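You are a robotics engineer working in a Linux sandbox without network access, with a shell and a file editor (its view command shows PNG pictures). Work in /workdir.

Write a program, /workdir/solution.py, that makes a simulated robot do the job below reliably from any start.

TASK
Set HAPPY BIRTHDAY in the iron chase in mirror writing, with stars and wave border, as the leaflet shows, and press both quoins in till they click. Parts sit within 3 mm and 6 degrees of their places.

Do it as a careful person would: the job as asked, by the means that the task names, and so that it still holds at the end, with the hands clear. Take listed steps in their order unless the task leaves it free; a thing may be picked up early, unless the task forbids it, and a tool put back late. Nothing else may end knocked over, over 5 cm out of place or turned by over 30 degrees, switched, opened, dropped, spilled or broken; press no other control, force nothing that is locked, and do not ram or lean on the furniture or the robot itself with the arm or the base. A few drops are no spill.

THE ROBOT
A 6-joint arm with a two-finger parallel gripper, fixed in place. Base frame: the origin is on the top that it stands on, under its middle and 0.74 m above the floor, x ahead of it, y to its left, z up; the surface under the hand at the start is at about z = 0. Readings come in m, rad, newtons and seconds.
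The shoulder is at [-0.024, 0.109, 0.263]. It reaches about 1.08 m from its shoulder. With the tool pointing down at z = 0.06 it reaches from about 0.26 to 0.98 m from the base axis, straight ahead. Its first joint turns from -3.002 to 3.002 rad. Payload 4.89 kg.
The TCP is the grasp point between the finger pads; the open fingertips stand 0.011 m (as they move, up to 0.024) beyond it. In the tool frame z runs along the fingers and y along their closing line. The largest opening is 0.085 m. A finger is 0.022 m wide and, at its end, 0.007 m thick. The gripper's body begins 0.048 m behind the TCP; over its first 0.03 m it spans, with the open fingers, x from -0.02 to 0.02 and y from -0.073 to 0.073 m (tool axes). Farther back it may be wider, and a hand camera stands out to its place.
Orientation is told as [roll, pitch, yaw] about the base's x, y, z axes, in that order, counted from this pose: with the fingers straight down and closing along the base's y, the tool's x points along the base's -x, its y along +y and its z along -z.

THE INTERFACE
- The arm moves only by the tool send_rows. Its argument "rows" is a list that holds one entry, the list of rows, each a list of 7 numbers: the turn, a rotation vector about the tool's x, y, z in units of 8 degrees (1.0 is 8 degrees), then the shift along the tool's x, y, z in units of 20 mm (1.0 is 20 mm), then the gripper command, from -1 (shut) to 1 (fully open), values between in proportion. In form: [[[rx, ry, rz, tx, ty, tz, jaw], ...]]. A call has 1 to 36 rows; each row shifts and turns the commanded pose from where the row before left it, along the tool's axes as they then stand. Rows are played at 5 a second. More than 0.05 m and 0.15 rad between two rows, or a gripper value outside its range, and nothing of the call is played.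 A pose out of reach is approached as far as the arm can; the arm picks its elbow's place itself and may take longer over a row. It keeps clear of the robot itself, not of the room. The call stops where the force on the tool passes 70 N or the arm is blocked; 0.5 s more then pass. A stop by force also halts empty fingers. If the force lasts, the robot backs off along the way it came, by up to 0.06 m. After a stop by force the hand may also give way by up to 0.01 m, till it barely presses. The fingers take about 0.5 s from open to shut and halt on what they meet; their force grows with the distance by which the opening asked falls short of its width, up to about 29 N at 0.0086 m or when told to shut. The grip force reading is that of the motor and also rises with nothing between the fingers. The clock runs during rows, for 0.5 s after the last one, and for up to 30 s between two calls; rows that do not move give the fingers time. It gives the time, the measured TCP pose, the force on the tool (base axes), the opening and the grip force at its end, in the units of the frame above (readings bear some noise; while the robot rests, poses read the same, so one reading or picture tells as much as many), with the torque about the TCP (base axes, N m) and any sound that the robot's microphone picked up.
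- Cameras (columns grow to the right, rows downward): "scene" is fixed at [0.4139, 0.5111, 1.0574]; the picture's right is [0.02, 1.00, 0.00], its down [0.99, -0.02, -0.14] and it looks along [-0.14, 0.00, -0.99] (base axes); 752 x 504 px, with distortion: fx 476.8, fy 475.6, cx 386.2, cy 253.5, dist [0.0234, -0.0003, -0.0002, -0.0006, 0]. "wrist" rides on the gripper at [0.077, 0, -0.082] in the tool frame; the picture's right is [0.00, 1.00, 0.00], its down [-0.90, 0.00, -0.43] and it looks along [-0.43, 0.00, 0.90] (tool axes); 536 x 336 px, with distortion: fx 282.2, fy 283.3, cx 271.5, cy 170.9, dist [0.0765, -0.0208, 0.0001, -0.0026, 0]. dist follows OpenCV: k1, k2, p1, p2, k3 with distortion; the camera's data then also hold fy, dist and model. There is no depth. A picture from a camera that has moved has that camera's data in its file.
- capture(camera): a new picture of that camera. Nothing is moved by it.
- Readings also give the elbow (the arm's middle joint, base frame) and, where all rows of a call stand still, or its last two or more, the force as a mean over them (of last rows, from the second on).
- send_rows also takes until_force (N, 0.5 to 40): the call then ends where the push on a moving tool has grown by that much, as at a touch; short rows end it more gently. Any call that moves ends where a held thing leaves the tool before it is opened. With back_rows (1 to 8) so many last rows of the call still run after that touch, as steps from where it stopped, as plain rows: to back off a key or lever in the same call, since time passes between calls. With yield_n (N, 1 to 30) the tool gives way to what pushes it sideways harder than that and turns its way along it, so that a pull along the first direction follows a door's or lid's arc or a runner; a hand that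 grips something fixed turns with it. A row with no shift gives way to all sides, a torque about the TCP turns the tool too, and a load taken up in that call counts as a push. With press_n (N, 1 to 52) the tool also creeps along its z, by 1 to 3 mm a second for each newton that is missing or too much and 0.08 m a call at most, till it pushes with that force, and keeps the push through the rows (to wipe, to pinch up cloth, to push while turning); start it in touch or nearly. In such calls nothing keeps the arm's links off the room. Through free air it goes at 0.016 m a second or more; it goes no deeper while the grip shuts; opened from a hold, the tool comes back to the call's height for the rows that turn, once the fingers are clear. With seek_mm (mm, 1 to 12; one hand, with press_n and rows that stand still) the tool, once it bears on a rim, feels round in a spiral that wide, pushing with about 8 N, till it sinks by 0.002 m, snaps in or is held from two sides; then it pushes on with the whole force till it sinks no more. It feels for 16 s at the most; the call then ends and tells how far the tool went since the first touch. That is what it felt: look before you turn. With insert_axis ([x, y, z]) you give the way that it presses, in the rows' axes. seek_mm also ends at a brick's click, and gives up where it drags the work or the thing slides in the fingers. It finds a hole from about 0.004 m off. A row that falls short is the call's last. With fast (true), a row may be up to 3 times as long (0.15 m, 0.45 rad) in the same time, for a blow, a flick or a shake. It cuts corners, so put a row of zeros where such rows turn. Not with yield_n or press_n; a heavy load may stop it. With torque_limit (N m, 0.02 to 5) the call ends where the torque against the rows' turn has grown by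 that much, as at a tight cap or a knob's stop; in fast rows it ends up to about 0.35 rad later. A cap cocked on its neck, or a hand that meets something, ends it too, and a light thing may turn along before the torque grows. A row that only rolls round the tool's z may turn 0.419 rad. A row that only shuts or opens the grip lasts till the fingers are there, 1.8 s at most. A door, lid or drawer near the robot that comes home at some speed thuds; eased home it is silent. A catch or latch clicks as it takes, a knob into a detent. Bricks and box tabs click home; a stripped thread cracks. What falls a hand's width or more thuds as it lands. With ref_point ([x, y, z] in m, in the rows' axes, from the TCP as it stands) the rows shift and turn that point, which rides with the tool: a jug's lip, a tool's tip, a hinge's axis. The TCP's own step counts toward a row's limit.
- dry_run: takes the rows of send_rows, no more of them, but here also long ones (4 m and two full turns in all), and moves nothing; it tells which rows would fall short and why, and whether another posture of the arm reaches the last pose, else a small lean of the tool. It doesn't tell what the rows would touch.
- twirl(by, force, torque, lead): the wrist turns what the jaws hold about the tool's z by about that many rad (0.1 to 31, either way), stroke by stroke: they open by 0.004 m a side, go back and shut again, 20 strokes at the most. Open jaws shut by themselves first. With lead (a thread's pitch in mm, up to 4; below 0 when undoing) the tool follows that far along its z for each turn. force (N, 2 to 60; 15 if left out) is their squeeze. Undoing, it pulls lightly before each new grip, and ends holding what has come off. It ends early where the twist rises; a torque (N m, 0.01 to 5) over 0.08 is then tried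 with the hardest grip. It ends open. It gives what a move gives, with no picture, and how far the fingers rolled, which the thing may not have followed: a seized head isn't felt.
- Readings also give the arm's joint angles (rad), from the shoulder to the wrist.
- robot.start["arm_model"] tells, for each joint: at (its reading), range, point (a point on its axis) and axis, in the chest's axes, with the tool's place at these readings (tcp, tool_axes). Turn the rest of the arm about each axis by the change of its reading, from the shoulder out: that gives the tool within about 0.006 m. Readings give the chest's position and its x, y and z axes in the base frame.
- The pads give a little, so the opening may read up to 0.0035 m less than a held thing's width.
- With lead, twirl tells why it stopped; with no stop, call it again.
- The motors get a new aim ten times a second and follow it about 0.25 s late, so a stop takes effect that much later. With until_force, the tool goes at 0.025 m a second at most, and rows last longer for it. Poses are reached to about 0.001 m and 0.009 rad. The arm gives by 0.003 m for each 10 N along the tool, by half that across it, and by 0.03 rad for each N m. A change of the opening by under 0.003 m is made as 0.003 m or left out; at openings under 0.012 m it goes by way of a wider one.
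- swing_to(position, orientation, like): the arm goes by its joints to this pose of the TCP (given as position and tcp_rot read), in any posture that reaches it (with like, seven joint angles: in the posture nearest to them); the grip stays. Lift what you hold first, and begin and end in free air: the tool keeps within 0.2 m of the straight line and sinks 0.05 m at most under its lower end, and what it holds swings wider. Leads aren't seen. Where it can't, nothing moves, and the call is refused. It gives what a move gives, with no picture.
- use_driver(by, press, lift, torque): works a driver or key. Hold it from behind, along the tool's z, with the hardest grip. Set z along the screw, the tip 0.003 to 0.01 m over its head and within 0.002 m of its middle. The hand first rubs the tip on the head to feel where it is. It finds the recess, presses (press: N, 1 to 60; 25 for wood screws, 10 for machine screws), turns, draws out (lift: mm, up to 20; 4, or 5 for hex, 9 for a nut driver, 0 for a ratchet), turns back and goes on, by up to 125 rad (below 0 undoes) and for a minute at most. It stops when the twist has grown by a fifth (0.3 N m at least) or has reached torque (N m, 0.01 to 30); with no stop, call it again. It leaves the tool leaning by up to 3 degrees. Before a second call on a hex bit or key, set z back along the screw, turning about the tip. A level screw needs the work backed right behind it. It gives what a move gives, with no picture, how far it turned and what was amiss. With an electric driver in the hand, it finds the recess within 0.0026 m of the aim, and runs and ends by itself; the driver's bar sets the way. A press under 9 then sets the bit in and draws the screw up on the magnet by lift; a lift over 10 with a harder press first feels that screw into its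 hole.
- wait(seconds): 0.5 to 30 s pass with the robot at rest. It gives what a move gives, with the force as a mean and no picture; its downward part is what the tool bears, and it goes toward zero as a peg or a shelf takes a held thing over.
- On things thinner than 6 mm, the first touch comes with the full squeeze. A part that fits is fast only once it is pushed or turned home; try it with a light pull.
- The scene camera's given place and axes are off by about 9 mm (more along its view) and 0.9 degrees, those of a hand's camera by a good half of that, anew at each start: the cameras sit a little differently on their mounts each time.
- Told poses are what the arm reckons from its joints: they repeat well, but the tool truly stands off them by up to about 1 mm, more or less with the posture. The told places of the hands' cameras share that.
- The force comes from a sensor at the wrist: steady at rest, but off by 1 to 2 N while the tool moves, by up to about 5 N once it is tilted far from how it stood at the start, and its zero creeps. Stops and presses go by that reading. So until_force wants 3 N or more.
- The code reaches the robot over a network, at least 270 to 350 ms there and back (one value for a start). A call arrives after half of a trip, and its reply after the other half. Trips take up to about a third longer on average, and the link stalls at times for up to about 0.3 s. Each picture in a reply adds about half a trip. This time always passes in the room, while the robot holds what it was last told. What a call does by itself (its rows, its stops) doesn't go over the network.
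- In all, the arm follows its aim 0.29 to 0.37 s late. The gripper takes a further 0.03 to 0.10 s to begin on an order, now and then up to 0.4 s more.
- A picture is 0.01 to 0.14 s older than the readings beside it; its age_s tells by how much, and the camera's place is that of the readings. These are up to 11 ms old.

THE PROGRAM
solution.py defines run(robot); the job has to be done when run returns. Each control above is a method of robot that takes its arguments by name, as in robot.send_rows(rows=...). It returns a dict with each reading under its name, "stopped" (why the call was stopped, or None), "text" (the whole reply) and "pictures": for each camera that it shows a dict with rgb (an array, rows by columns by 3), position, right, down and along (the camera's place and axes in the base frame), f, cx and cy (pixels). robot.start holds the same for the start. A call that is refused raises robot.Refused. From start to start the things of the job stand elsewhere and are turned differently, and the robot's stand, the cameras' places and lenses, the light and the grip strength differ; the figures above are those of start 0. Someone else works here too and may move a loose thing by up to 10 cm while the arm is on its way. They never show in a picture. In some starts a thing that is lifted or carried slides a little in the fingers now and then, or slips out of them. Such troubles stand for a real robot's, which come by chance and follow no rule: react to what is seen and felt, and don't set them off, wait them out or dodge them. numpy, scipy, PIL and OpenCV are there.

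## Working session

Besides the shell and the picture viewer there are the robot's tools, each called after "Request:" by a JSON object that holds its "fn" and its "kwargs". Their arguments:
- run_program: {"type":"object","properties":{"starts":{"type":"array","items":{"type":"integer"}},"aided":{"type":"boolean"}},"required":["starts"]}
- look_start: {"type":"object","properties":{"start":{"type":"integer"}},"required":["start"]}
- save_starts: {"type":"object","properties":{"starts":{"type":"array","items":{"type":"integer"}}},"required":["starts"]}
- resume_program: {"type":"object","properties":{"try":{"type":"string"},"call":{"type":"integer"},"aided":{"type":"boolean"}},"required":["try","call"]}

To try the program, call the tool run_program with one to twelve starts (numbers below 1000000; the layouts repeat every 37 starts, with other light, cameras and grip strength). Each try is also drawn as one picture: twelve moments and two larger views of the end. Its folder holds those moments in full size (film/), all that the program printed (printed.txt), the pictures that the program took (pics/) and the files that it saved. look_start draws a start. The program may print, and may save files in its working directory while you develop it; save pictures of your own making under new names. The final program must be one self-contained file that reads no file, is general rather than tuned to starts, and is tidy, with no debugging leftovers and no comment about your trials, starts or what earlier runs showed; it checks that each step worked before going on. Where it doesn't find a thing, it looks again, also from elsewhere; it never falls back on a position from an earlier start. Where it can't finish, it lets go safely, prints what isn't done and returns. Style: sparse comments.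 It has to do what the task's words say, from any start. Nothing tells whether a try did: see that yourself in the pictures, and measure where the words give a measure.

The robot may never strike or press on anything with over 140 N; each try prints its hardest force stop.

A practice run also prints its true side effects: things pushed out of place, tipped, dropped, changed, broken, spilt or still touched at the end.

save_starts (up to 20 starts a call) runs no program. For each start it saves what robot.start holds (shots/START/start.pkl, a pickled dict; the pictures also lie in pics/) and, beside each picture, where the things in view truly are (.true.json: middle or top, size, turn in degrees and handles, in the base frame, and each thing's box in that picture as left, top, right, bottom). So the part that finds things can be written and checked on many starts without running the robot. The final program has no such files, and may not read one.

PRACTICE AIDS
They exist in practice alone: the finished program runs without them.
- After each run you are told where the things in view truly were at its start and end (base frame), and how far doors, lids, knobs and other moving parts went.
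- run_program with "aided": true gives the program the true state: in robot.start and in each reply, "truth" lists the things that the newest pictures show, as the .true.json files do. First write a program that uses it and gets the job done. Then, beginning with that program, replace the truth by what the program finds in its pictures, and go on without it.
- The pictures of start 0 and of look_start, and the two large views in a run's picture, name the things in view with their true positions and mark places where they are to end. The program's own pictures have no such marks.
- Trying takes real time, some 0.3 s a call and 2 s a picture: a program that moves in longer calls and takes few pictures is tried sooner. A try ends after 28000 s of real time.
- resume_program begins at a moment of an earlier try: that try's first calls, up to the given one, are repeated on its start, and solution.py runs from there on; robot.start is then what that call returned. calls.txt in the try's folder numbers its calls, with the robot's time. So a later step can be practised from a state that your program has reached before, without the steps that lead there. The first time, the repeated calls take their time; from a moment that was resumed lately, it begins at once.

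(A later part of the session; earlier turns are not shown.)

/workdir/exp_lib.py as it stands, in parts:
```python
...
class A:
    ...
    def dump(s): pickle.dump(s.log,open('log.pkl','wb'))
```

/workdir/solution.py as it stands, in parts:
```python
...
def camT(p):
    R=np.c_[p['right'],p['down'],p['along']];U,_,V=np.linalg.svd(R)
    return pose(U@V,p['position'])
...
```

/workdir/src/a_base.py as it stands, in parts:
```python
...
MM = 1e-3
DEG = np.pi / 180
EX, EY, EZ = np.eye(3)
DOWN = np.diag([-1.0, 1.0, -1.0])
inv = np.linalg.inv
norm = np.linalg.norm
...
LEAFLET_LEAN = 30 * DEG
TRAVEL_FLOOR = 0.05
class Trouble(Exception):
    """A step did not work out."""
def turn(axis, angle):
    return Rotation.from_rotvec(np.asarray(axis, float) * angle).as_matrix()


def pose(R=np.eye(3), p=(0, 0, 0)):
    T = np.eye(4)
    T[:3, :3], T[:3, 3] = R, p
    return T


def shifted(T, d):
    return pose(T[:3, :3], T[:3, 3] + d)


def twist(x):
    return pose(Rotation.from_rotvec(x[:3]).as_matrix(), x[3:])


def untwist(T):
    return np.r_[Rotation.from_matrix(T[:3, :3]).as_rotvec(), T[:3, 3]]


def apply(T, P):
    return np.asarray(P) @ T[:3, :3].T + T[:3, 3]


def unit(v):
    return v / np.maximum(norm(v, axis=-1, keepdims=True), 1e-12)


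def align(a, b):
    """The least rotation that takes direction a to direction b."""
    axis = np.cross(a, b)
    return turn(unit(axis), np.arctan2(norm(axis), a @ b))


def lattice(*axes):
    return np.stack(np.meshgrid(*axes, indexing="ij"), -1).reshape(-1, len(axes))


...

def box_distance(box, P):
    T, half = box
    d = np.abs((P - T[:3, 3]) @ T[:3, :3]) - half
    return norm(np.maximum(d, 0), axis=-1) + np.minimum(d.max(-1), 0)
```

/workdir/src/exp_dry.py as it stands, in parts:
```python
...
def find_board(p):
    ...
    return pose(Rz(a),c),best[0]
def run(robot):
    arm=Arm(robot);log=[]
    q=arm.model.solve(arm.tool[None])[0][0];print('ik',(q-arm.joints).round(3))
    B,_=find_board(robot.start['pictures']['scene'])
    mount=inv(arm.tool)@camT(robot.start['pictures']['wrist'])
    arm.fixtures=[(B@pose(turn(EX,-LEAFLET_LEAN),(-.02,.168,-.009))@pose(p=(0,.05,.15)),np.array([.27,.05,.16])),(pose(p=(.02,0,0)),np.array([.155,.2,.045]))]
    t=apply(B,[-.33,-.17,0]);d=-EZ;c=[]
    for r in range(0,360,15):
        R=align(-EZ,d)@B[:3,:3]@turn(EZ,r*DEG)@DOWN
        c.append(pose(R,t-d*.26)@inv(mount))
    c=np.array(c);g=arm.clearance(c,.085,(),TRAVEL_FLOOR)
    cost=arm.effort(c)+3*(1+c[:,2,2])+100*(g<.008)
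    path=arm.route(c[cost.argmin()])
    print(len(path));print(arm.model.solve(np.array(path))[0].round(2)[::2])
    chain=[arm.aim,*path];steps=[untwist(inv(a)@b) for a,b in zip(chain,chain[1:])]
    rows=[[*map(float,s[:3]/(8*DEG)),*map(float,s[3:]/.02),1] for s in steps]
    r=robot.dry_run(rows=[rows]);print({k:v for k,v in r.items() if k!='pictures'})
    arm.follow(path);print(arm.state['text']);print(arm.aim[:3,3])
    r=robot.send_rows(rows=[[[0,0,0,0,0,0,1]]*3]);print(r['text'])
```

View /workdir/v/a.png

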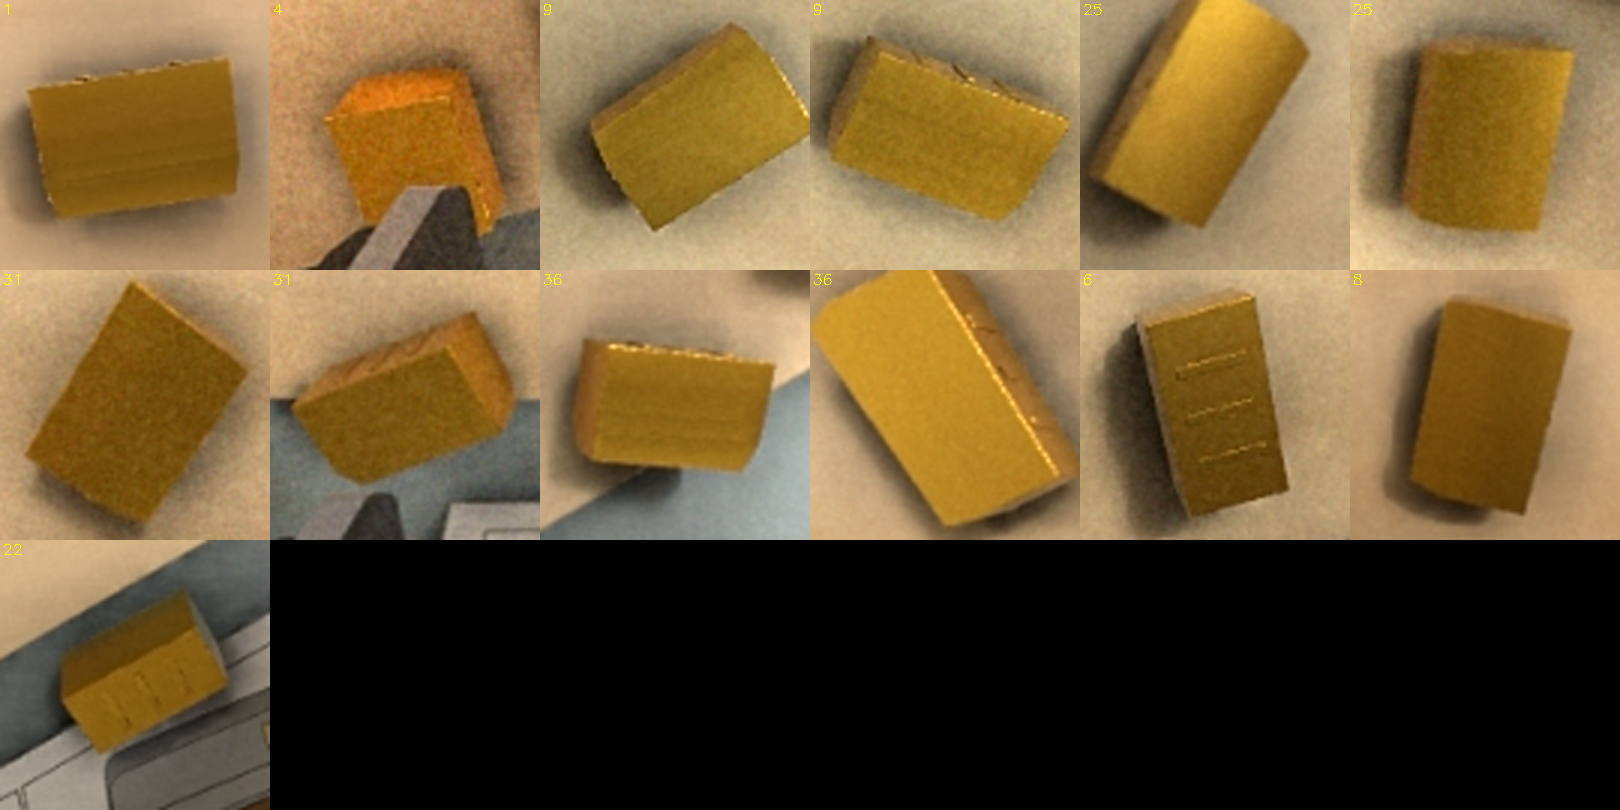

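```bash
cd /workdir
cat > src/b_arm.py <<'E'
def fingertip(opening):
    """How far the fingertips stand beyond the TCP."""
    return np.sqrt(0.0575 ** 2 - (opening / 2 - 0.0057) ** 2) - 0.033


def hand_balls(opening):
    """The hand as balls (x, y, z, radius) in the tool frame; the camera comes last."""
    y, z = opening / 2 / MM, fingertip(opening) / MM
    finger = np.vstack([
        lattice(np.linspace(-11, 11, 5), (y, y + 7), (z, z - 6), (0,)),
        lattice((-7.5, 0, 7.5), (y + 3.5,), z - np.array([4, 10, 16, 23, 30]), (3.7,)),
        lattice((-7, 7), (y + 9,), (z - 37,), (7,)),
        lattice((-12, 12), (y + 8,), (z - 46,), (8,)),
        lattice((-8, 8), (y + 25,), (z - 51,), (8,)),
        lattice((-6, 6), (y / 2 + 43,), (z / 2 - 61,), (9,)),
        lattice((-6, 6), (60,), (-73 - y / 3,), (10,)),
        lattice((-8, 8), (y / 2 + 14,), (z / 2 - 62,), (13,))])
    body = np.vstack([
        lattice((0,), (-22, 0, 22), (-78,), (24,)),
        lattice((0,), (0,), (-115, -145, -175, -205), (43,)),
        lattice((-43,), (-7, 7), (-90, -108), (13,)),
        [(55, 0, -108, 12), (82, 0, -93, 25)]])
    return np.vstack([finger, finger * (1, -1, 1, 1), body]) * MM


class Kinematics:
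    """Closed-form model of the arm in its elbow-up posture."""

    RADII = np.array([50] * 7 + [46] * 4 + [58] * 3 + [62] * 4) * MM

    def __init__(self, start):
        model = start["arm_model"]
        point, side = np.array(model["point"]), np.array(model["axis"][1])
        tool_z = np.array(model["tool_axes"])[2]
        self.origin = start["chest position"] + point[0]
        self.upper = norm(np.cross(point[3] - point[1], side))
        self.fore = norm(np.cross(point[4] - point[3], side))
        self.offset = (point[6] - point[0]) @ side
        self.neck = norm(np.cross(point[5] - point[6], tool_z))
        self.hand = (model["tcp"] - point[5]) @ tool_z
        self.limits = np.delete(model["range"], 2, 0) + [
            (0.1, -0.1), (0.1, -0.1), (0.25, -0.1), (0.1, -0.1), (3.4, -0.3), (0.06, -0.06)]

    def solve(self, T):
        """Joint angles, whether they are allowed, and the links as balls, for a stack of poses."""
        z = T[:, :3, 2]
        wrist = T[:, :3, 3] - self.hand * z - self.origin
        reach = np.hypot(wrist[:, 0], wrist[:, 1])
        q1 = np.arctan2(wrist[:, 1], wrist[:, 0]) - np.arcsin(np.minimum(self.offset / reach, 1))
        ahead = np.c_[np.cos(q1), np.sin(q1), 0 * q1]
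        side = np.cross(EZ, ahead)
        neck = unit(np.cross(side, z))
        knuckle = wrist + self.neck * neck - self.offset * side
        r, h = (knuckle * ahead).sum(1), knuckle[:, 2]
        bend = (r * r + h * h - self.upper ** 2 - self.fore ** 2) / (2 * self.upper * self.fore)
        q3 = np.arccos(np.clip(bend, -1, 1))
        q2 = np.arctan2(r, h) - np.arctan2(self.fore * np.sin(q3), self.upper + self.fore * np.cos(q3))
        q4 = q2 + q3 - np.arctan2(neck[:, 2], -(neck * ahead).sum(1))
        q5 = np.arccos(np.clip((side * z).sum(1), -1, 1))
        q6 = np.arctan2(-(T[:, :3, 1] * neck).sum(1), (T[:, :3, 0] * neck).sum(1))
        q = np.c_[q1, q2, q3, q4, q5, q6]
        allowed = ((q > self.limits[:, 0]) & (q < self.limits[:, 1])).all(1) & (r > 0.08)
        elbow = self.upper * (ahead * np.sin(q2)[:, None] + EZ * np.cos(q2)[:, None])
        links = [wrist, wrist - 0.02 * z, wrist + 0.05 * neck]
        links += [knuckle + s * side for s in (self.offset, 0.09, 0.04, -0.01)]
        links += [knuckle + s * (elbow - knuckle) for s in (0.15, 0.35, 0.55, 0.75, 0.88, 1)]
        links += [elbow + 0.07 * side] + [s * elbow + 0.145 * side for s in (0.55, 0.7, 0.85, 1)]
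        return q, allowed, np.stack(links, 1) + self.origin

    def with_last_joint(self, T, q6):
        now = self.solve(T)[0][:, 5]
        return T @ np.array([pose(turn(EZ, a)) for a in q6 - now])


class Arm:
    """Moves the hand, and keeps it and the links off the stand and the boxes in self.room."""

    STAND = [box((-0.128, -0.223, 0), (0.152, 0.113, 0.102)), box((-0.11, -0.202, 0), (-0.066, -0.158, 1))]

    def __init__(self, robot):
        self.robot, self.state = robot, robot.start
        self.model = Kinematics(robot.start)
        self.aim = self.tool
        self.jaw = self.opening
        self.load = np.zeros((0, 4))
        self.room = []

    @property
    def tool(self):
        return pose(Rotation.from_euler("xyz", self.state["tcp_rot"]).as_matrix() @ DOWN, self.state["position"])

    @property
    def opening(self):
        return self.state["opening"]

    def follow(self, path, jaw=None, **options):
        """Plays the poses as rows; gives the reason for a stop, or None."""
        if jaw is not None:
            self.jaw = jaw
        command = float(np.clip(self.jaw / 0.0425 - 1, -1, 1))
        for i in range(0, len(path), 36):
            chain = [self.aim, *path[i:i + 36]]
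            steps = [untwist(inv(a) @ b) for a, b in zip(chain, chain[1:])]
            rows = [[*map(float, s[:3] / (8 * DEG)), *map(float, s[3:] / 0.02), command] for s in steps]
            self.state = self.robot.send_rows(rows=[rows], **options)
            stopped = self.state["stopped"] or ("out of reach" if "out of reach" in self.state["text"] else None)
            if stopped and "row's line" in stopped:
                self.aim = self.nearest_on(chain)
            elif stopped or "press_n" in options:
                self.aim = self.tool
            else:
                self.aim = chain[-1]
            if stopped:
                return stopped
        return None

    def nearest_on(self, chain):
        here, spots = self.tool[:3, 3], []
        for a, b in zip(chain, chain[1:]):
            d = b[:3, 3] - a[:3, 3]
            spots.append(shifted(a, d * np.clip((here - a[:3, 3]) @ d / max(d @ d, 1e-12), 0, 1)))
        return min(spots, key=lambda T: norm(T[:3, 3] - here))

    @staticmethod
    def line(start, end, step=0.03):
        spin = Rotation.from_matrix(start[:3, :3].T @ end[:3, :3]).as_rotvec()
        d = end[:3, 3] - start[:3, 3]
        n = int(max(norm(d) / step, norm(spin) / 0.13)) + 1
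        return [pose(start[:3, :3] @ turn(spin, s), start[:3, 3] + d * s) for s in np.arange(1, n + 1) / n]

    def move(self, goal, step=0.03, jaw=None, **options):
        return self.follow(self.line(self.aim, goal, step), jaw, **options)

    def grip(self, opening):
        self.follow([self.aim] * 2, opening)

    def clearance(self, poses, opening, boxes=(), floor=0.0, load=None):
        """The least gap of hand, load and links to their surroundings for each pose; -1 out of reach."""
        poses = np.asarray(poses)
        _, allowed, links = self.model.solve(poses)
        balls = hand_balls(opening) if load is None else np.vstack([load, hand_balls(opening)])
        gap = np.full(len(poses), -1.0)
        if not allowed.any():
            return gap
        poses, links = poses[allowed], links[allowed]
        hand = balls[:, :3] @ poses[:, :3, :3].transpose(0, 2, 1) + poses[:, None, :3, 3]
        P, radius = np.concatenate([hand, links], 1), np.r_[balls[:, 3], self.model.RADII]
        least = (P[..., 2] - radius).min(1) - floor
        low, high = P.min(0) - radius[:, None] - 0.03, P.max(0) + radius[:, None] + 0.03
        for T, half in [*self.STAND, *self.room, *boxes]:
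            extent = np.abs(T[:3, :3]) @ half
            near = ((low < T[:3, 3] + extent) & (high > T[:3, 3] - extent)).all(1)
            if near.any():
                least = np.minimum(least, (box_distance((T, half), P[:, near]) - radius[near]).min(1))
        column = norm(P[..., :2] - self.model.origin[:2], axis=-1) - radius - 0.07
        own = norm(hand[:, -1:] - links[:, 4:], axis=-1) - balls[-1, 3] - self.model.RADII[4:]
        gap[allowed] = np.min([least, column[:, :len(balls) + 7].min(1), own.min(1)], 0)
        return gap

    def sweep(self, start, end):
        """A path round the base on which the last joint turns evenly and so stays in its range."""
        q6 = self.model.solve(np.array([start, end]))[0][:, 5]
        a, b = (T[:3, 3] - self.model.origin * (1, 1, 0) for T in (start, end))
        tilt = Rotation.from_matrix(align(start[:3, 2], end[:3, 2])).as_rotvec()
        n = int(max(norm(b - a) / 0.04, np.hypot(norm(tilt), q6[1] - q6[0]) / 0.13)) + 1
        while True:
            s = np.arange(n + 1)[:, None] / n
            places = a + (b - a) * s
            places[:, :2] = unit(places[:, :2]) * (norm(a[:2]) * (1 - s) + norm(b[:2]) * s) + self.model.origin[:2]
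            path = np.array([pose(turn(tilt, t) @ start[:3, :3], p) for t, p in zip(s, places)])
            path = self.model.with_last_joint(path, q6[0] + (q6[1] - q6[0]) * s[:, 0])
            steps = np.array([untwist(inv(p) @ q) for p, q in zip(path, path[1:])])
            excess = max(norm(steps[:, :3], axis=1).max() / 0.145, norm(steps[:, 3:], axis=1).max() / 0.045)
            if excess < 1 or n > 200:
                return list(path[1:])
            n = int(n * min(excess, 2)) + 1

    def detours(self, goal):
        """Lists of poses to pass on the way, the plainest first."""
        yield []
        for rise in (0.015, 0.04, 0.09):
            yield [shifted(T, EZ * rise) for T in (self.aim, goal)]
        chance = np.random.default_rng(0)
        for spread in np.linspace(0.03, 0.2, 150):
            stops = []
            for T in (self.aim, goal):
                upright = align(T[:3, 2], unit(T[:3, 2] - EZ * chance.uniform(0, 10 * spread)))
                offset = chance.uniform((-1, -1, 0), 1) * spread
                stops.append(pose(upright @ T[:3, :3], T[:3, 3] + offset))
            yield stops

    def route(self, goal, boxes=()):
        opening = max(self.opening, self.jaw)

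        def gaps(path):
            return self.clearance(path, opening, boxes, TRAVEL_FLOOR, self.load)

        ends = gaps([self.aim, goal])
        needed = min(0.008, ends[1] - 0.001)
        for stops in self.detours(goal):
            if stops and gaps(stops).min() < needed:
                continue
            stops = [self.aim, *stops, goal]
            path = [T for a, b in zip(stops, stops[1:]) for T in self.sweep(a, b)]
            gap = gaps(path)
            freed = np.argmax(gap >= needed)
            if (gap[freed:] >= needed).all() and (np.diff(np.r_[ends[0], gap[:freed]]) > -0.0005).all():
                return path
        raise Trouble("no free path")

    def travel(self, goal, boxes=(), jaw=None):
        if jaw is not None:
            self.jaw = jaw
        stopped = self.follow(self.route(goal, boxes))
        miss = untwist(inv(self.aim) @ self.tool)
        if stopped or norm(miss[3:]) > 0.006:
            self.aim = self.tool
            raise Trouble(stopped or "the arm fell short")
        self.aim = self.aim @ twist(0.15 * miss)

    def effort(self, poses):
        """Roughly the seconds that it takes to get to each pose."""
        q = self.model.solve(np.array([self.aim, *poses]))[0]
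        return (np.abs(q[1:] - q[0]) * (2, 1, 1, 1.2, 1.2, 1.4)).max(1)


E
python3 - <<'E'
s=open('src/a_base.py').read()
s=s.replace('''def box_distance(box, P):
    T, half = box
''','''def box(low, high, frame=np.eye(4)):
    """A box as the pose of its middle and its half sizes."""
    return frame @ pose(p=np.add(low, high) / 2), np.subtract(high, low) / 2


def box_distance(body, P):
    T, half = body
''')
open('src/a_base.py','w').write(s)
s=open('src/exp_survey.py').read()
head=s[:s.index('def run(robot)')]
head+='''def room(B):
    B=B@pose(p=(0,0,-.009))
    return [box((-.28,0,-.02),(.24,.1,.31),B@pose(turn(EX,-LEAFLET_LEAN),(0,.166,0))),box((-2,.06,.535),(1,.5,1.2),B),box((-2,.39,0),(1,.6,1),B),box((.62,-1,0),(.8,1,1),B)]
'''
open('src/exp_head.py','w').write(head)
open('src/exp_dry.py','w').write('''
def run(robot):
    arm=Arm(robot)
    B,_=find_board(robot.start['pictures']['scene']);arm.room=room(B)
    home=pose(B[:3,:3]@DOWN,apply(B,[0,-.15,.2]));home=arm.model.with_last_joint(home[None],np.zeros(1))[0]
    arm.travel(home)
    rng=np.random.default_rng(1);out=[]
    while len(out)<260:
        near=len(out)%2
        p=apply(B,rng.uniform((-.42,-.36,.02),(.45,.0 if near else .18,.2)))
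        a=rng.uniform(0,6.28);R=turn(np.array([np.cos(a),np.sin(a),0]),rng.uniform(0,1.1))@turn(EZ,rng.uniform(0,6.28))@DOWN
        T=pose(R,p);keep=arm.room;arm.room=[];g=arm.clearance([T],.05,(),-1)[0];arm.room=keep
        if g==-1 or (near and not -.025<g<.02):continue
        path=arm.sweep(arm.aim,T)
        if len(path)>36:path=path[len(path)%2==0::2]
        if len(path)>36:continue
        chain=[arm.aim,*path];steps=[untwist(inv(a)@b) for a,b in zip(chain,chain[1:])]
        rows=[[*map(float,s[:3]/(8*DEG)),*map(float,s[3:]/.02),.2] for s in steps]
        try:r=robot.dry_run(rows=[rows])
        except robot.Refused as e:print(e);continue
        out.append((np.array(path),r['text'].split('truth')[0][:400]))
    pickle.dump((robot.start,B,out),open('dry.pkl','wb'))
    # what becomes of the commanded pose after a short row
    goal=shifted(arm.aim,unit((arm.aim[:3,3]-arm.model.origin)*(1,1,0))*.6)
    print(arm.move(goal,.045),arm.state['text'].split('out of reach')[-1][:150],arm.tool[:3,3])
    for i in range(3):
        arm.move(shifted(arm.aim,-unit((arm.aim[:3,3]-arm.model.origin)*(1,1,0))*.02));print(arm.aim[:3,3],arm.tool[:3,3])
''')
E
cat src/a_base.py src/b_arm.py src/exp_head.py src/exp_dry.py > solution.py
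```

```text
(no output)
```

Request:
{"fn": "run_program", "kwargs": {"starts": [22]}}

```text
start 22: the program ran to its end; ended at 121 s after 265 calls; force stops 0; side effects: none; picture: runs/009_start22/film.png
truly, at the start (base frame, m): iron chase middle [0.275, -0.56, 0.019], turned -90.0 degrees; star block middle [0.406, -0.253, 0.021], turned -127.0 degrees; letter h block middle [0.345, -0.409, 0.021], turned -17.0 degrees; letter a block middle [0.243, -0.71, 0.021], turned 5.0 degrees; letter p block middle [0.331, -0.2, 0.021], turned 27.0 degrees; letter p block middle [0.405, -0.364, 0.021], turned 133.0 degrees; letter y block middle [0.298, -0.908, 0.021], turned -134.0 degrees; star block middle [0.462, -0.814, 0.019], turned 125.0 degrees; letter b block middle [0.423, -0.751, 0.021], turned 30.0 degrees; letter i block middle [0.09, -0.523, 0.012], turned 6.0 degrees; letter r block middle [0.414, -0.903, 0.021], turned 96.0 degrees; letter t block middle [0.282, -0.214, 0.021], turned -172.0 degrees; letter h block middle [0.202, -0.73, 0.021], turned -170.0 degrees; letter d block middle [0.178, -0.371, 0.021], turned 0.0 degrees; letter a block middle [0.154, -0.715, 0.017], turned -53.0 degrees; letter y block middle [0.464, -0.304, 0.018], turned -114.0 degrees
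truly, at the end (base frame, m): iron chase middle [0.275, -0.56, 0.019], turned -90.0 degrees; letter a block middle [0.243, -0.71, 0.021], turned 5.0 degrees; letter y block middle [0.298, -0.908, 0.021], turned -134.0 degrees; star block middle [0.462, -0.814, 0.019], turned 125.0 degrees; letter b block middle [0.423, -0.751, 0.021], turned 30.0 degrees; letter i block middle [0.09, -0.523, 0.012], turned 6.0 degrees; letter r block middle [0.414, -0.903, 0.021], turned 96.0 degrees; letter t block middle [0.282, -0.214, 0.021], turned -172.0 degrees; letter h block middle [0.202, -0.73, 0.021], turned -170.0 degrees; letter d block middle [0.178, -0.371, 0.021], turned 0.0 degrees; letter a block middle [0.154, -0.715, 0.017], turned -53.0 degrees; wave border middle [0.407, -0.569, 0.021], turned 84.0 degrees; spring quoin middle [0.473, -0.451, 0.011], turned -2.0 degrees; spring quoin middle [0.391, -0.679, 0.018], turned -139.0 degrees; letter e block middle [0.29, -0.782, 0.021], turned -84.0 degrees; letter n block middle [0.29, -0.725, 0.021], turned -90.0 degrees
out of reach , approached as far as the arm can: row 9 (row 9: joint 3 at its end (1 is at the shoulder); short by 0.044 m and 0.0 rad)
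joints allow a turn about t [ 0.2014 -0.8951  0.2077]
[ 0.19827746 -0.87534526  0.2077    ] [ 0.1982 -0.8752  0.2069]
[ 0.19515492 -0.85559052  0.2077    ] [ 0.1954 -0.8557  0.2078]
[ 0.19203239 -0.83583578  0.2077    ] [ 0.1919 -0.8362  0.2073]
```

```bash
cd /workdir
cat > /tmp/a.py <<'E'
import sys,re;sys.path.insert(0,'/workdir')
exec(open('src/a_base.py').read()+open('src/b_arm.py').read()+open('src/exp_head.py').read())
st,B,out=pickle.load(open('runs/009_start22/dry.pkl','rb'))
class R:start=st
arm=Arm(R)
from collections import Counter
print(Counter(re.sub(r'[\d., ]+',' ',t)[:90] for p,t in out))
okg=[]
for path,t in out:
    g=arm.clearance(path,.05,(),-1)
    m=re.search(r'\(row (\d+): ([^;]*)',t)
    if m:
        i=int(m.group(1))-1;q=arm.model.solve(path[i:i+1])[0][0]
        if g[:i+1].min()>-0.003:print(round(g[i],3),round(g[:i+1].min(),3),q.round(2),path[i][:3,3].round(2),m.group(2))
    else:okg.append(g[g>-1].min())
print(np.sort(okg)[:60].round(3))
E
python3 /tmp/a.py
```

```text
Counter({'every row is in reach': 187, "would fall short: row (row : the arm would meet the robot's body; short by m and rad; no c": 65, "would fall short: row (row : the arm would meet the robot's body; short by m and rad; anot": 8})
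0.003 0.003 [-1.94  0.1   2.36  2.17  1.46 -1.89] [ 0.09 -0.35  0.12] the arm would meet the robot's body
0.009 0.009 [-1.87  0.06  2.45  2.18  1.4  -2.01] [ 0.15 -0.32  0.11] the arm would meet the robot's body
0.002 0.002 [-1.87 -0.04  2.53  2.6   1.59 -1.39] [ 0.08 -0.37  0.14] the arm would meet the robot's body
-0.001 -0.001 [-1.9   0.27  2.51  3.29  1.83 -1.3 ] [-0.02 -0.45  0.15] the arm would meet the robot's body
0.009 0.009 [-1.9   0.06  2.39  2.47  1.37  0.52] [ 0.11 -0.42  0.15] the arm would meet the robot's body
-0.001 -0.001 [-1.95  0.28  2.    1.89  1.08  1.47] [ 0.13 -0.49  0.18] the arm would meet the robot's body
0.007 0.007 [-1.87  0.49  2.65  3.69  1.19  2.07] [ 0.15 -0.45  0.1 ] the arm would meet the robot's body
0.008 0.008 [-1.92  0.11  2.37  2.05  1.21  1.19] [ 0.17 -0.34  0.13] the arm would meet the robot's body
0.001 0.001 [-1.81  0.24  2.32  1.55  1.89  0.63] [ 0.08 -0.18  0.14] the arm would meet the robot's body
0.0 0.0 [-1.87  0.1   2.53  2.67  1.99 -0.71] [-0.01 -0.34  0.13] the arm would meet the robot's body
0.001 0.001 [-1.97  0.01  2.22  2.19  1.62 -0.6 ] [ 0.02 -0.42  0.2 ] the arm would meet the robot's body
0.01 0.01 [-1.86  0.07  2.44  2.29  1.23  0.43] [ 0.18 -0.36  0.13] the arm would meet the robot's body
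0.006 0.006 [-1.93 -0.03  2.25  2.19  1.59  0.53] [ 0.04 -0.41  0.21] the arm would meet the robot's body
0.005 0.005 [-1.51  0.9   2.57  4.14  1.87  2.63] [ 0.15 -0.42  0.04] the arm would meet the robot's body
0.01 0.01 [-1.87 -0.04  2.39  2.26  1.    1.44] [ 0.21 -0.4   0.2 ] the arm would meet the robot's body
0.0 0.0 [-1.92  0.41  2.05  1.6   1.57  0.92] [ 0.08 -0.33  0.12] the arm would meet the robot's body
0.005 0.005 [-1.91  0.41  2.33  2.77  1.68 -1.75] [ 0.02 -0.44  0.05] the arm would meet the robot's body
0.009 0.009 [-1.93  0.3   1.95  1.74  1.16 -0.25] [ 0.13 -0.46  0.18] the arm would meet the robot's body
0.006 0.006 [-1.94  0.01  2.25  2.2   1.54  0.75] [ 0.05 -0.41  0.19] the arm would meet the robot's body
0.008 0.008 [-1.9   0.33  1.81  1.46  1.72  2.05] [ 0.02 -0.4   0.2 ] the arm would meet the robot's body
0.013 0.013 [-1.86 -0.1   2.35  2.15  1.9   1.27] [ 0.02 -0.34  0.2 ] the arm would meet the robot's body
-0.001 -0.001 [-1.92  0.42  2.03  2.67  1.24  0.79] [ 0.07 -0.61  0.14] the arm would meet the robot's body
-0.003 -0.003 [-1.89 -0.23  2.42  1.93  1.37 -0.75] [ 0.15 -0.3   0.19] the arm would meet the robot's body
-0.001 -0.001 [-1.94  0.37  2.31  2.88  1.5  -2.19] [ 0.03 -0.5   0.09] the arm would meet the robot's body
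0.002 0.002 [-1.93  0.33  2.18  2.51  1.58  2.2 ] [ 0.02 -0.49  0.11] the arm would meet the robot's body
-0.002 -0.002 [-1.9  -0.12  2.38  2.03  1.1   0.21] [ 0.19 -0.36  0.2 ] the arm would meet the robot's body
0.003 0.003 [-1.9   0.08  2.45  2.45  1.62 -1.93] [ 0.07 -0.36  0.12] the arm would meet the robot's body
0.001 0.001 [-1.92  0.41  2.13  2.9   1.33  0.31] [ 0.04 -0.6   0.15] the arm would meet the robot's body
0.009 0.009 [-1.9  -0.06  2.29  2.14  1.59  0.36] [ 0.07 -0.38  0.19] the arm would meet the robot's body
0.012 0.012 [-1.89 -0.03  2.33  2.2   1.52  1.31] [ 0.09 -0.38  0.18] the arm would meet the robot's body
0.007 0.007 [-1.88  0.11  2.45  2.51  1.41  2.44] [ 0.12 -0.38  0.11] the arm would meet the robot's body
0.0 0.0 [-1.91  0.43  2.65  3.41  1.85 -0.61] [ 0.   -0.37  0.07] the arm would meet the robot's body
-0.003 -0.003 [-1.89 -0.08  2.46  2.41  1.62  0.68] [ 0.07 -0.36  0.16] the arm would meet the robot's body
0.009 0.009 [-1.92  0.3   1.89  2.18  1.59  2.61] [-0.01 -0.55  0.2 ] the arm would meet the robot's body
0.007 0.007 [-1.89  0.    2.4   2.2   2.    2.1 ] [-0.01 -0.31  0.16] the arm would meet the robot's body
0.008 0.008 [-1.89 -0.01  2.39  1.9   1.7  -1.67] [ 0.08 -0.26  0.15] the arm would meet the robot's body
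0.001 0.001 [-1.91  0.41  2.01  2.21  1.64  0.65] [ 0.01 -0.49  0.1 ] the arm would meet the robot's body
0.012 0.012 [-1.88  0.06  2.4   2.28  1.23  0.34] [ 0.16 -0.38  0.14] the arm would meet the robot's body
0.003 0.003 [-1.86  0.03  2.51  1.85  1.49  0.86] [ 0.16 -0.2   0.12] the arm would meet the robot's body
[-0.017 -0.017 -0.017 -0.017 -0.014 -0.014 -0.011 -0.011 -0.011 -0.01
 -0.009 -0.009 -0.009 -0.009 -0.008 -0.008 -0.007 -0.006 -0.006 -0.003
 -0.003 -0.003 -0.003 -0.002 -0.001 -0.    -0.     0.     0.001  0.001
  0.001  0.002  0.002  0.003  0.004  0.004  0.004  0.005  0.006  0.006
  0.007  0.007  0.007  0.008  0.008  0.008  0.008  0.009  0.009  0.01
  0.01   0.011  0.011  0.011  0.011  0.012  0.012  0.012  0.012  0.012]
```

```bash
cd /workdir; python3 - <<'E'
s=open('src/b_arm.py').read()
s=s.replace("STAND = [box((-0.128, -0.223, 0), (0.152, 0.113, 0.102)), box((-0.11, -0.202, 0), (-0.066, -0.158, 1))]","STAND = [box((-0.13, -0.226, 0), (0.156, 0.116, 0.106)), box((-0.125, -0.217, 0), (-0.051, -0.143, 1))]")
open('src/b_arm.py','w').write(s)
open('src/exp_data.py','w').write('''
def run(robot):
    arm=Arm(robot);log=[]
    B,_=find_board(robot.start['pictures']['scene']);arm.room=room(B)
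    mount=inv(arm.tool)@camT(robot.start['pictures']['wrist'])
    truth={}
    def snap(tag):
        r=robot.capture(camera='wrist');log.append((tag,{k:v for k,v in arm.state.items() if k not in('pictures','truth')},r['pictures']['wrist'],r.get('truth')))
        return log[-1][2]
    def look(t,d,dist,tag,q6=None):
        c=[];cost=[]
        u=unit(np.cross(d,(.3,1,.1)))
        for ring in (0,12,24,36):
            for az in range(0,360,45) if ring else (0,):
                e=turn(d,az*DEG)@turn(u,ring*DEG)@d
                for far in (1,1.2,1.45):
                    for r in range(0,360,15):
                        c.append(pose(align(-EZ,e)@B[:3,:3]@turn(EZ,r*DEG)@DOWN,t-e*dist*far));cost.append(ring/8+(far-1)*8)
        c=np.array(c)@inv(mount);g=arm.clearance(c,.085,(),TRAVEL_FLOOR)
        cost=cost+.5*arm.effort(c)+2*(1+c[:,2,2])+100*(g<.01)
        if q6 is not None:cost+=3*abs(arm.model.solve(c)[0][:,5]-q6)
        i=cost.argmin()
        if cost[i]>100:print('no view',tag);return
        try:arm.travel(c[i],jaw=.085)
        except Trouble as e:print('trouble',e,tag);return
        return snap(tag)
    def ray(p,uv,z):
        K=np.array([[p['f'],0,p['cx']],[0,p['fy'],p['cy']],[0,0,1]])
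        x=cv2.undistortPoints(np.array(uv,float).reshape(-1,1,2),K,np.array(p['dist']))[:,0]
        T=camT(p);d=np.c_[x,np.ones(len(x))]@T[:3,:3].T;return T[:3,3]+d*((z-T[2,3])/d[:,2:])
    def brass(p):
        im=np.log(cv2.GaussianBlur(p['rgb'],(0,0),1.2).astype(float)+4)
        n,lab,stt,cen=cv2.connectedComponentsWithStats((im[...,1]-im[...,2]>1.15).astype(np.uint8))
        out=[]
        for i in range(1,n):
            if stt[i,4]<250 or stt[i,0]==0 or stt[i,1]==0 or stt[i,0]+stt[i,2]>=536 or stt[i,1]+stt[i,3]>=336:continue
            P=ray(p,np.argwhere(lab==i)[:,::-1],.02);w,V=np.linalg.eigh(np.cov(P[:,:2].T))
            if w[0]>.0045**2 and w[1]<.014**2:out.append((P.mean(0),np.r_[V[:,1],0]))
        return out
    Q=[]
    for k,y in enumerate((-.26,-.08,.09)):
        for x in np.linspace(-.36,.36,5)[::1-2*(k%2)]:
            p=look(apply(B,[x,y,0]),-EZ,.25,'survey')
            if p:Q+=[q for q,_ in brass(p)]
    ch=np.array(robot.start['truth'][0]['centre'])
    for q6,dist in((-2.4,.2),(-.8,.27),(.8,.2),(2.4,.27)):look(ch,-EZ,dist,'cal',q6)
    found=[]
    for q in Q:
        if all(norm(q-f)>.03 for f in found) and sum(norm(q-o)<.02 for o in Q)>1 and apply(inv(B),q)[1]<.18:found.append(q)
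    for k,q in enumerate(found[:3]):
        p=look(q,-EZ,.16,f'quoin{k} top');b=brass(p) if p else []
        if not b:continue
        q,ax=min(b,key=lambda e:norm(e[0]-q))
        for a in (0,90,180,270):look(q,unit(turn(EZ,a*DEG)@ax*1.1-EZ),.14,f'quoin{k} {a}')
    T=[t for t in robot.start['truth'][1:] if 'block' in t['name']]
    while T:
        t=min(T,key=lambda t:norm(t['centre']-arm.tool[:3,3]));T.remove(t);p=np.array(t['centre']);tag=f"{t['name']}@{p[0]},{p[1]}"
        look(p,-EZ,.16,'top '+tag)
        if t['tilt']>45:
            for a in (90,270):look(p,unit(turn(EZ,(t['yaw']+a+90)*DEG)@EX-EZ),.15,'side '+tag)
            continue
        c=np.array([pose(turn(EZ,(t['yaw']+a)*DEG)@DOWN,p+EZ*.07) for a in(0,180)]);g=arm.clearance(c,.046,(),TRAVEL_FLOOR)
        cost=arm.effort(c)+100*(g<.008)
        if cost.min()<100:
            try:arm.travel(c[cost.argmin()],jaw=.046);snap('pre '+tag)
            except Trouble as e:print(e,tag)
    pickle.dump((robot.start,B,log),open('log.pkl','wb'));print(len(log),'pictures',len(found),'quoins')
''')
E
cat src/a_base.py src/b_arm.py src/exp_head.py src/exp_data.py > solution.py
```

```text
(no output)
```

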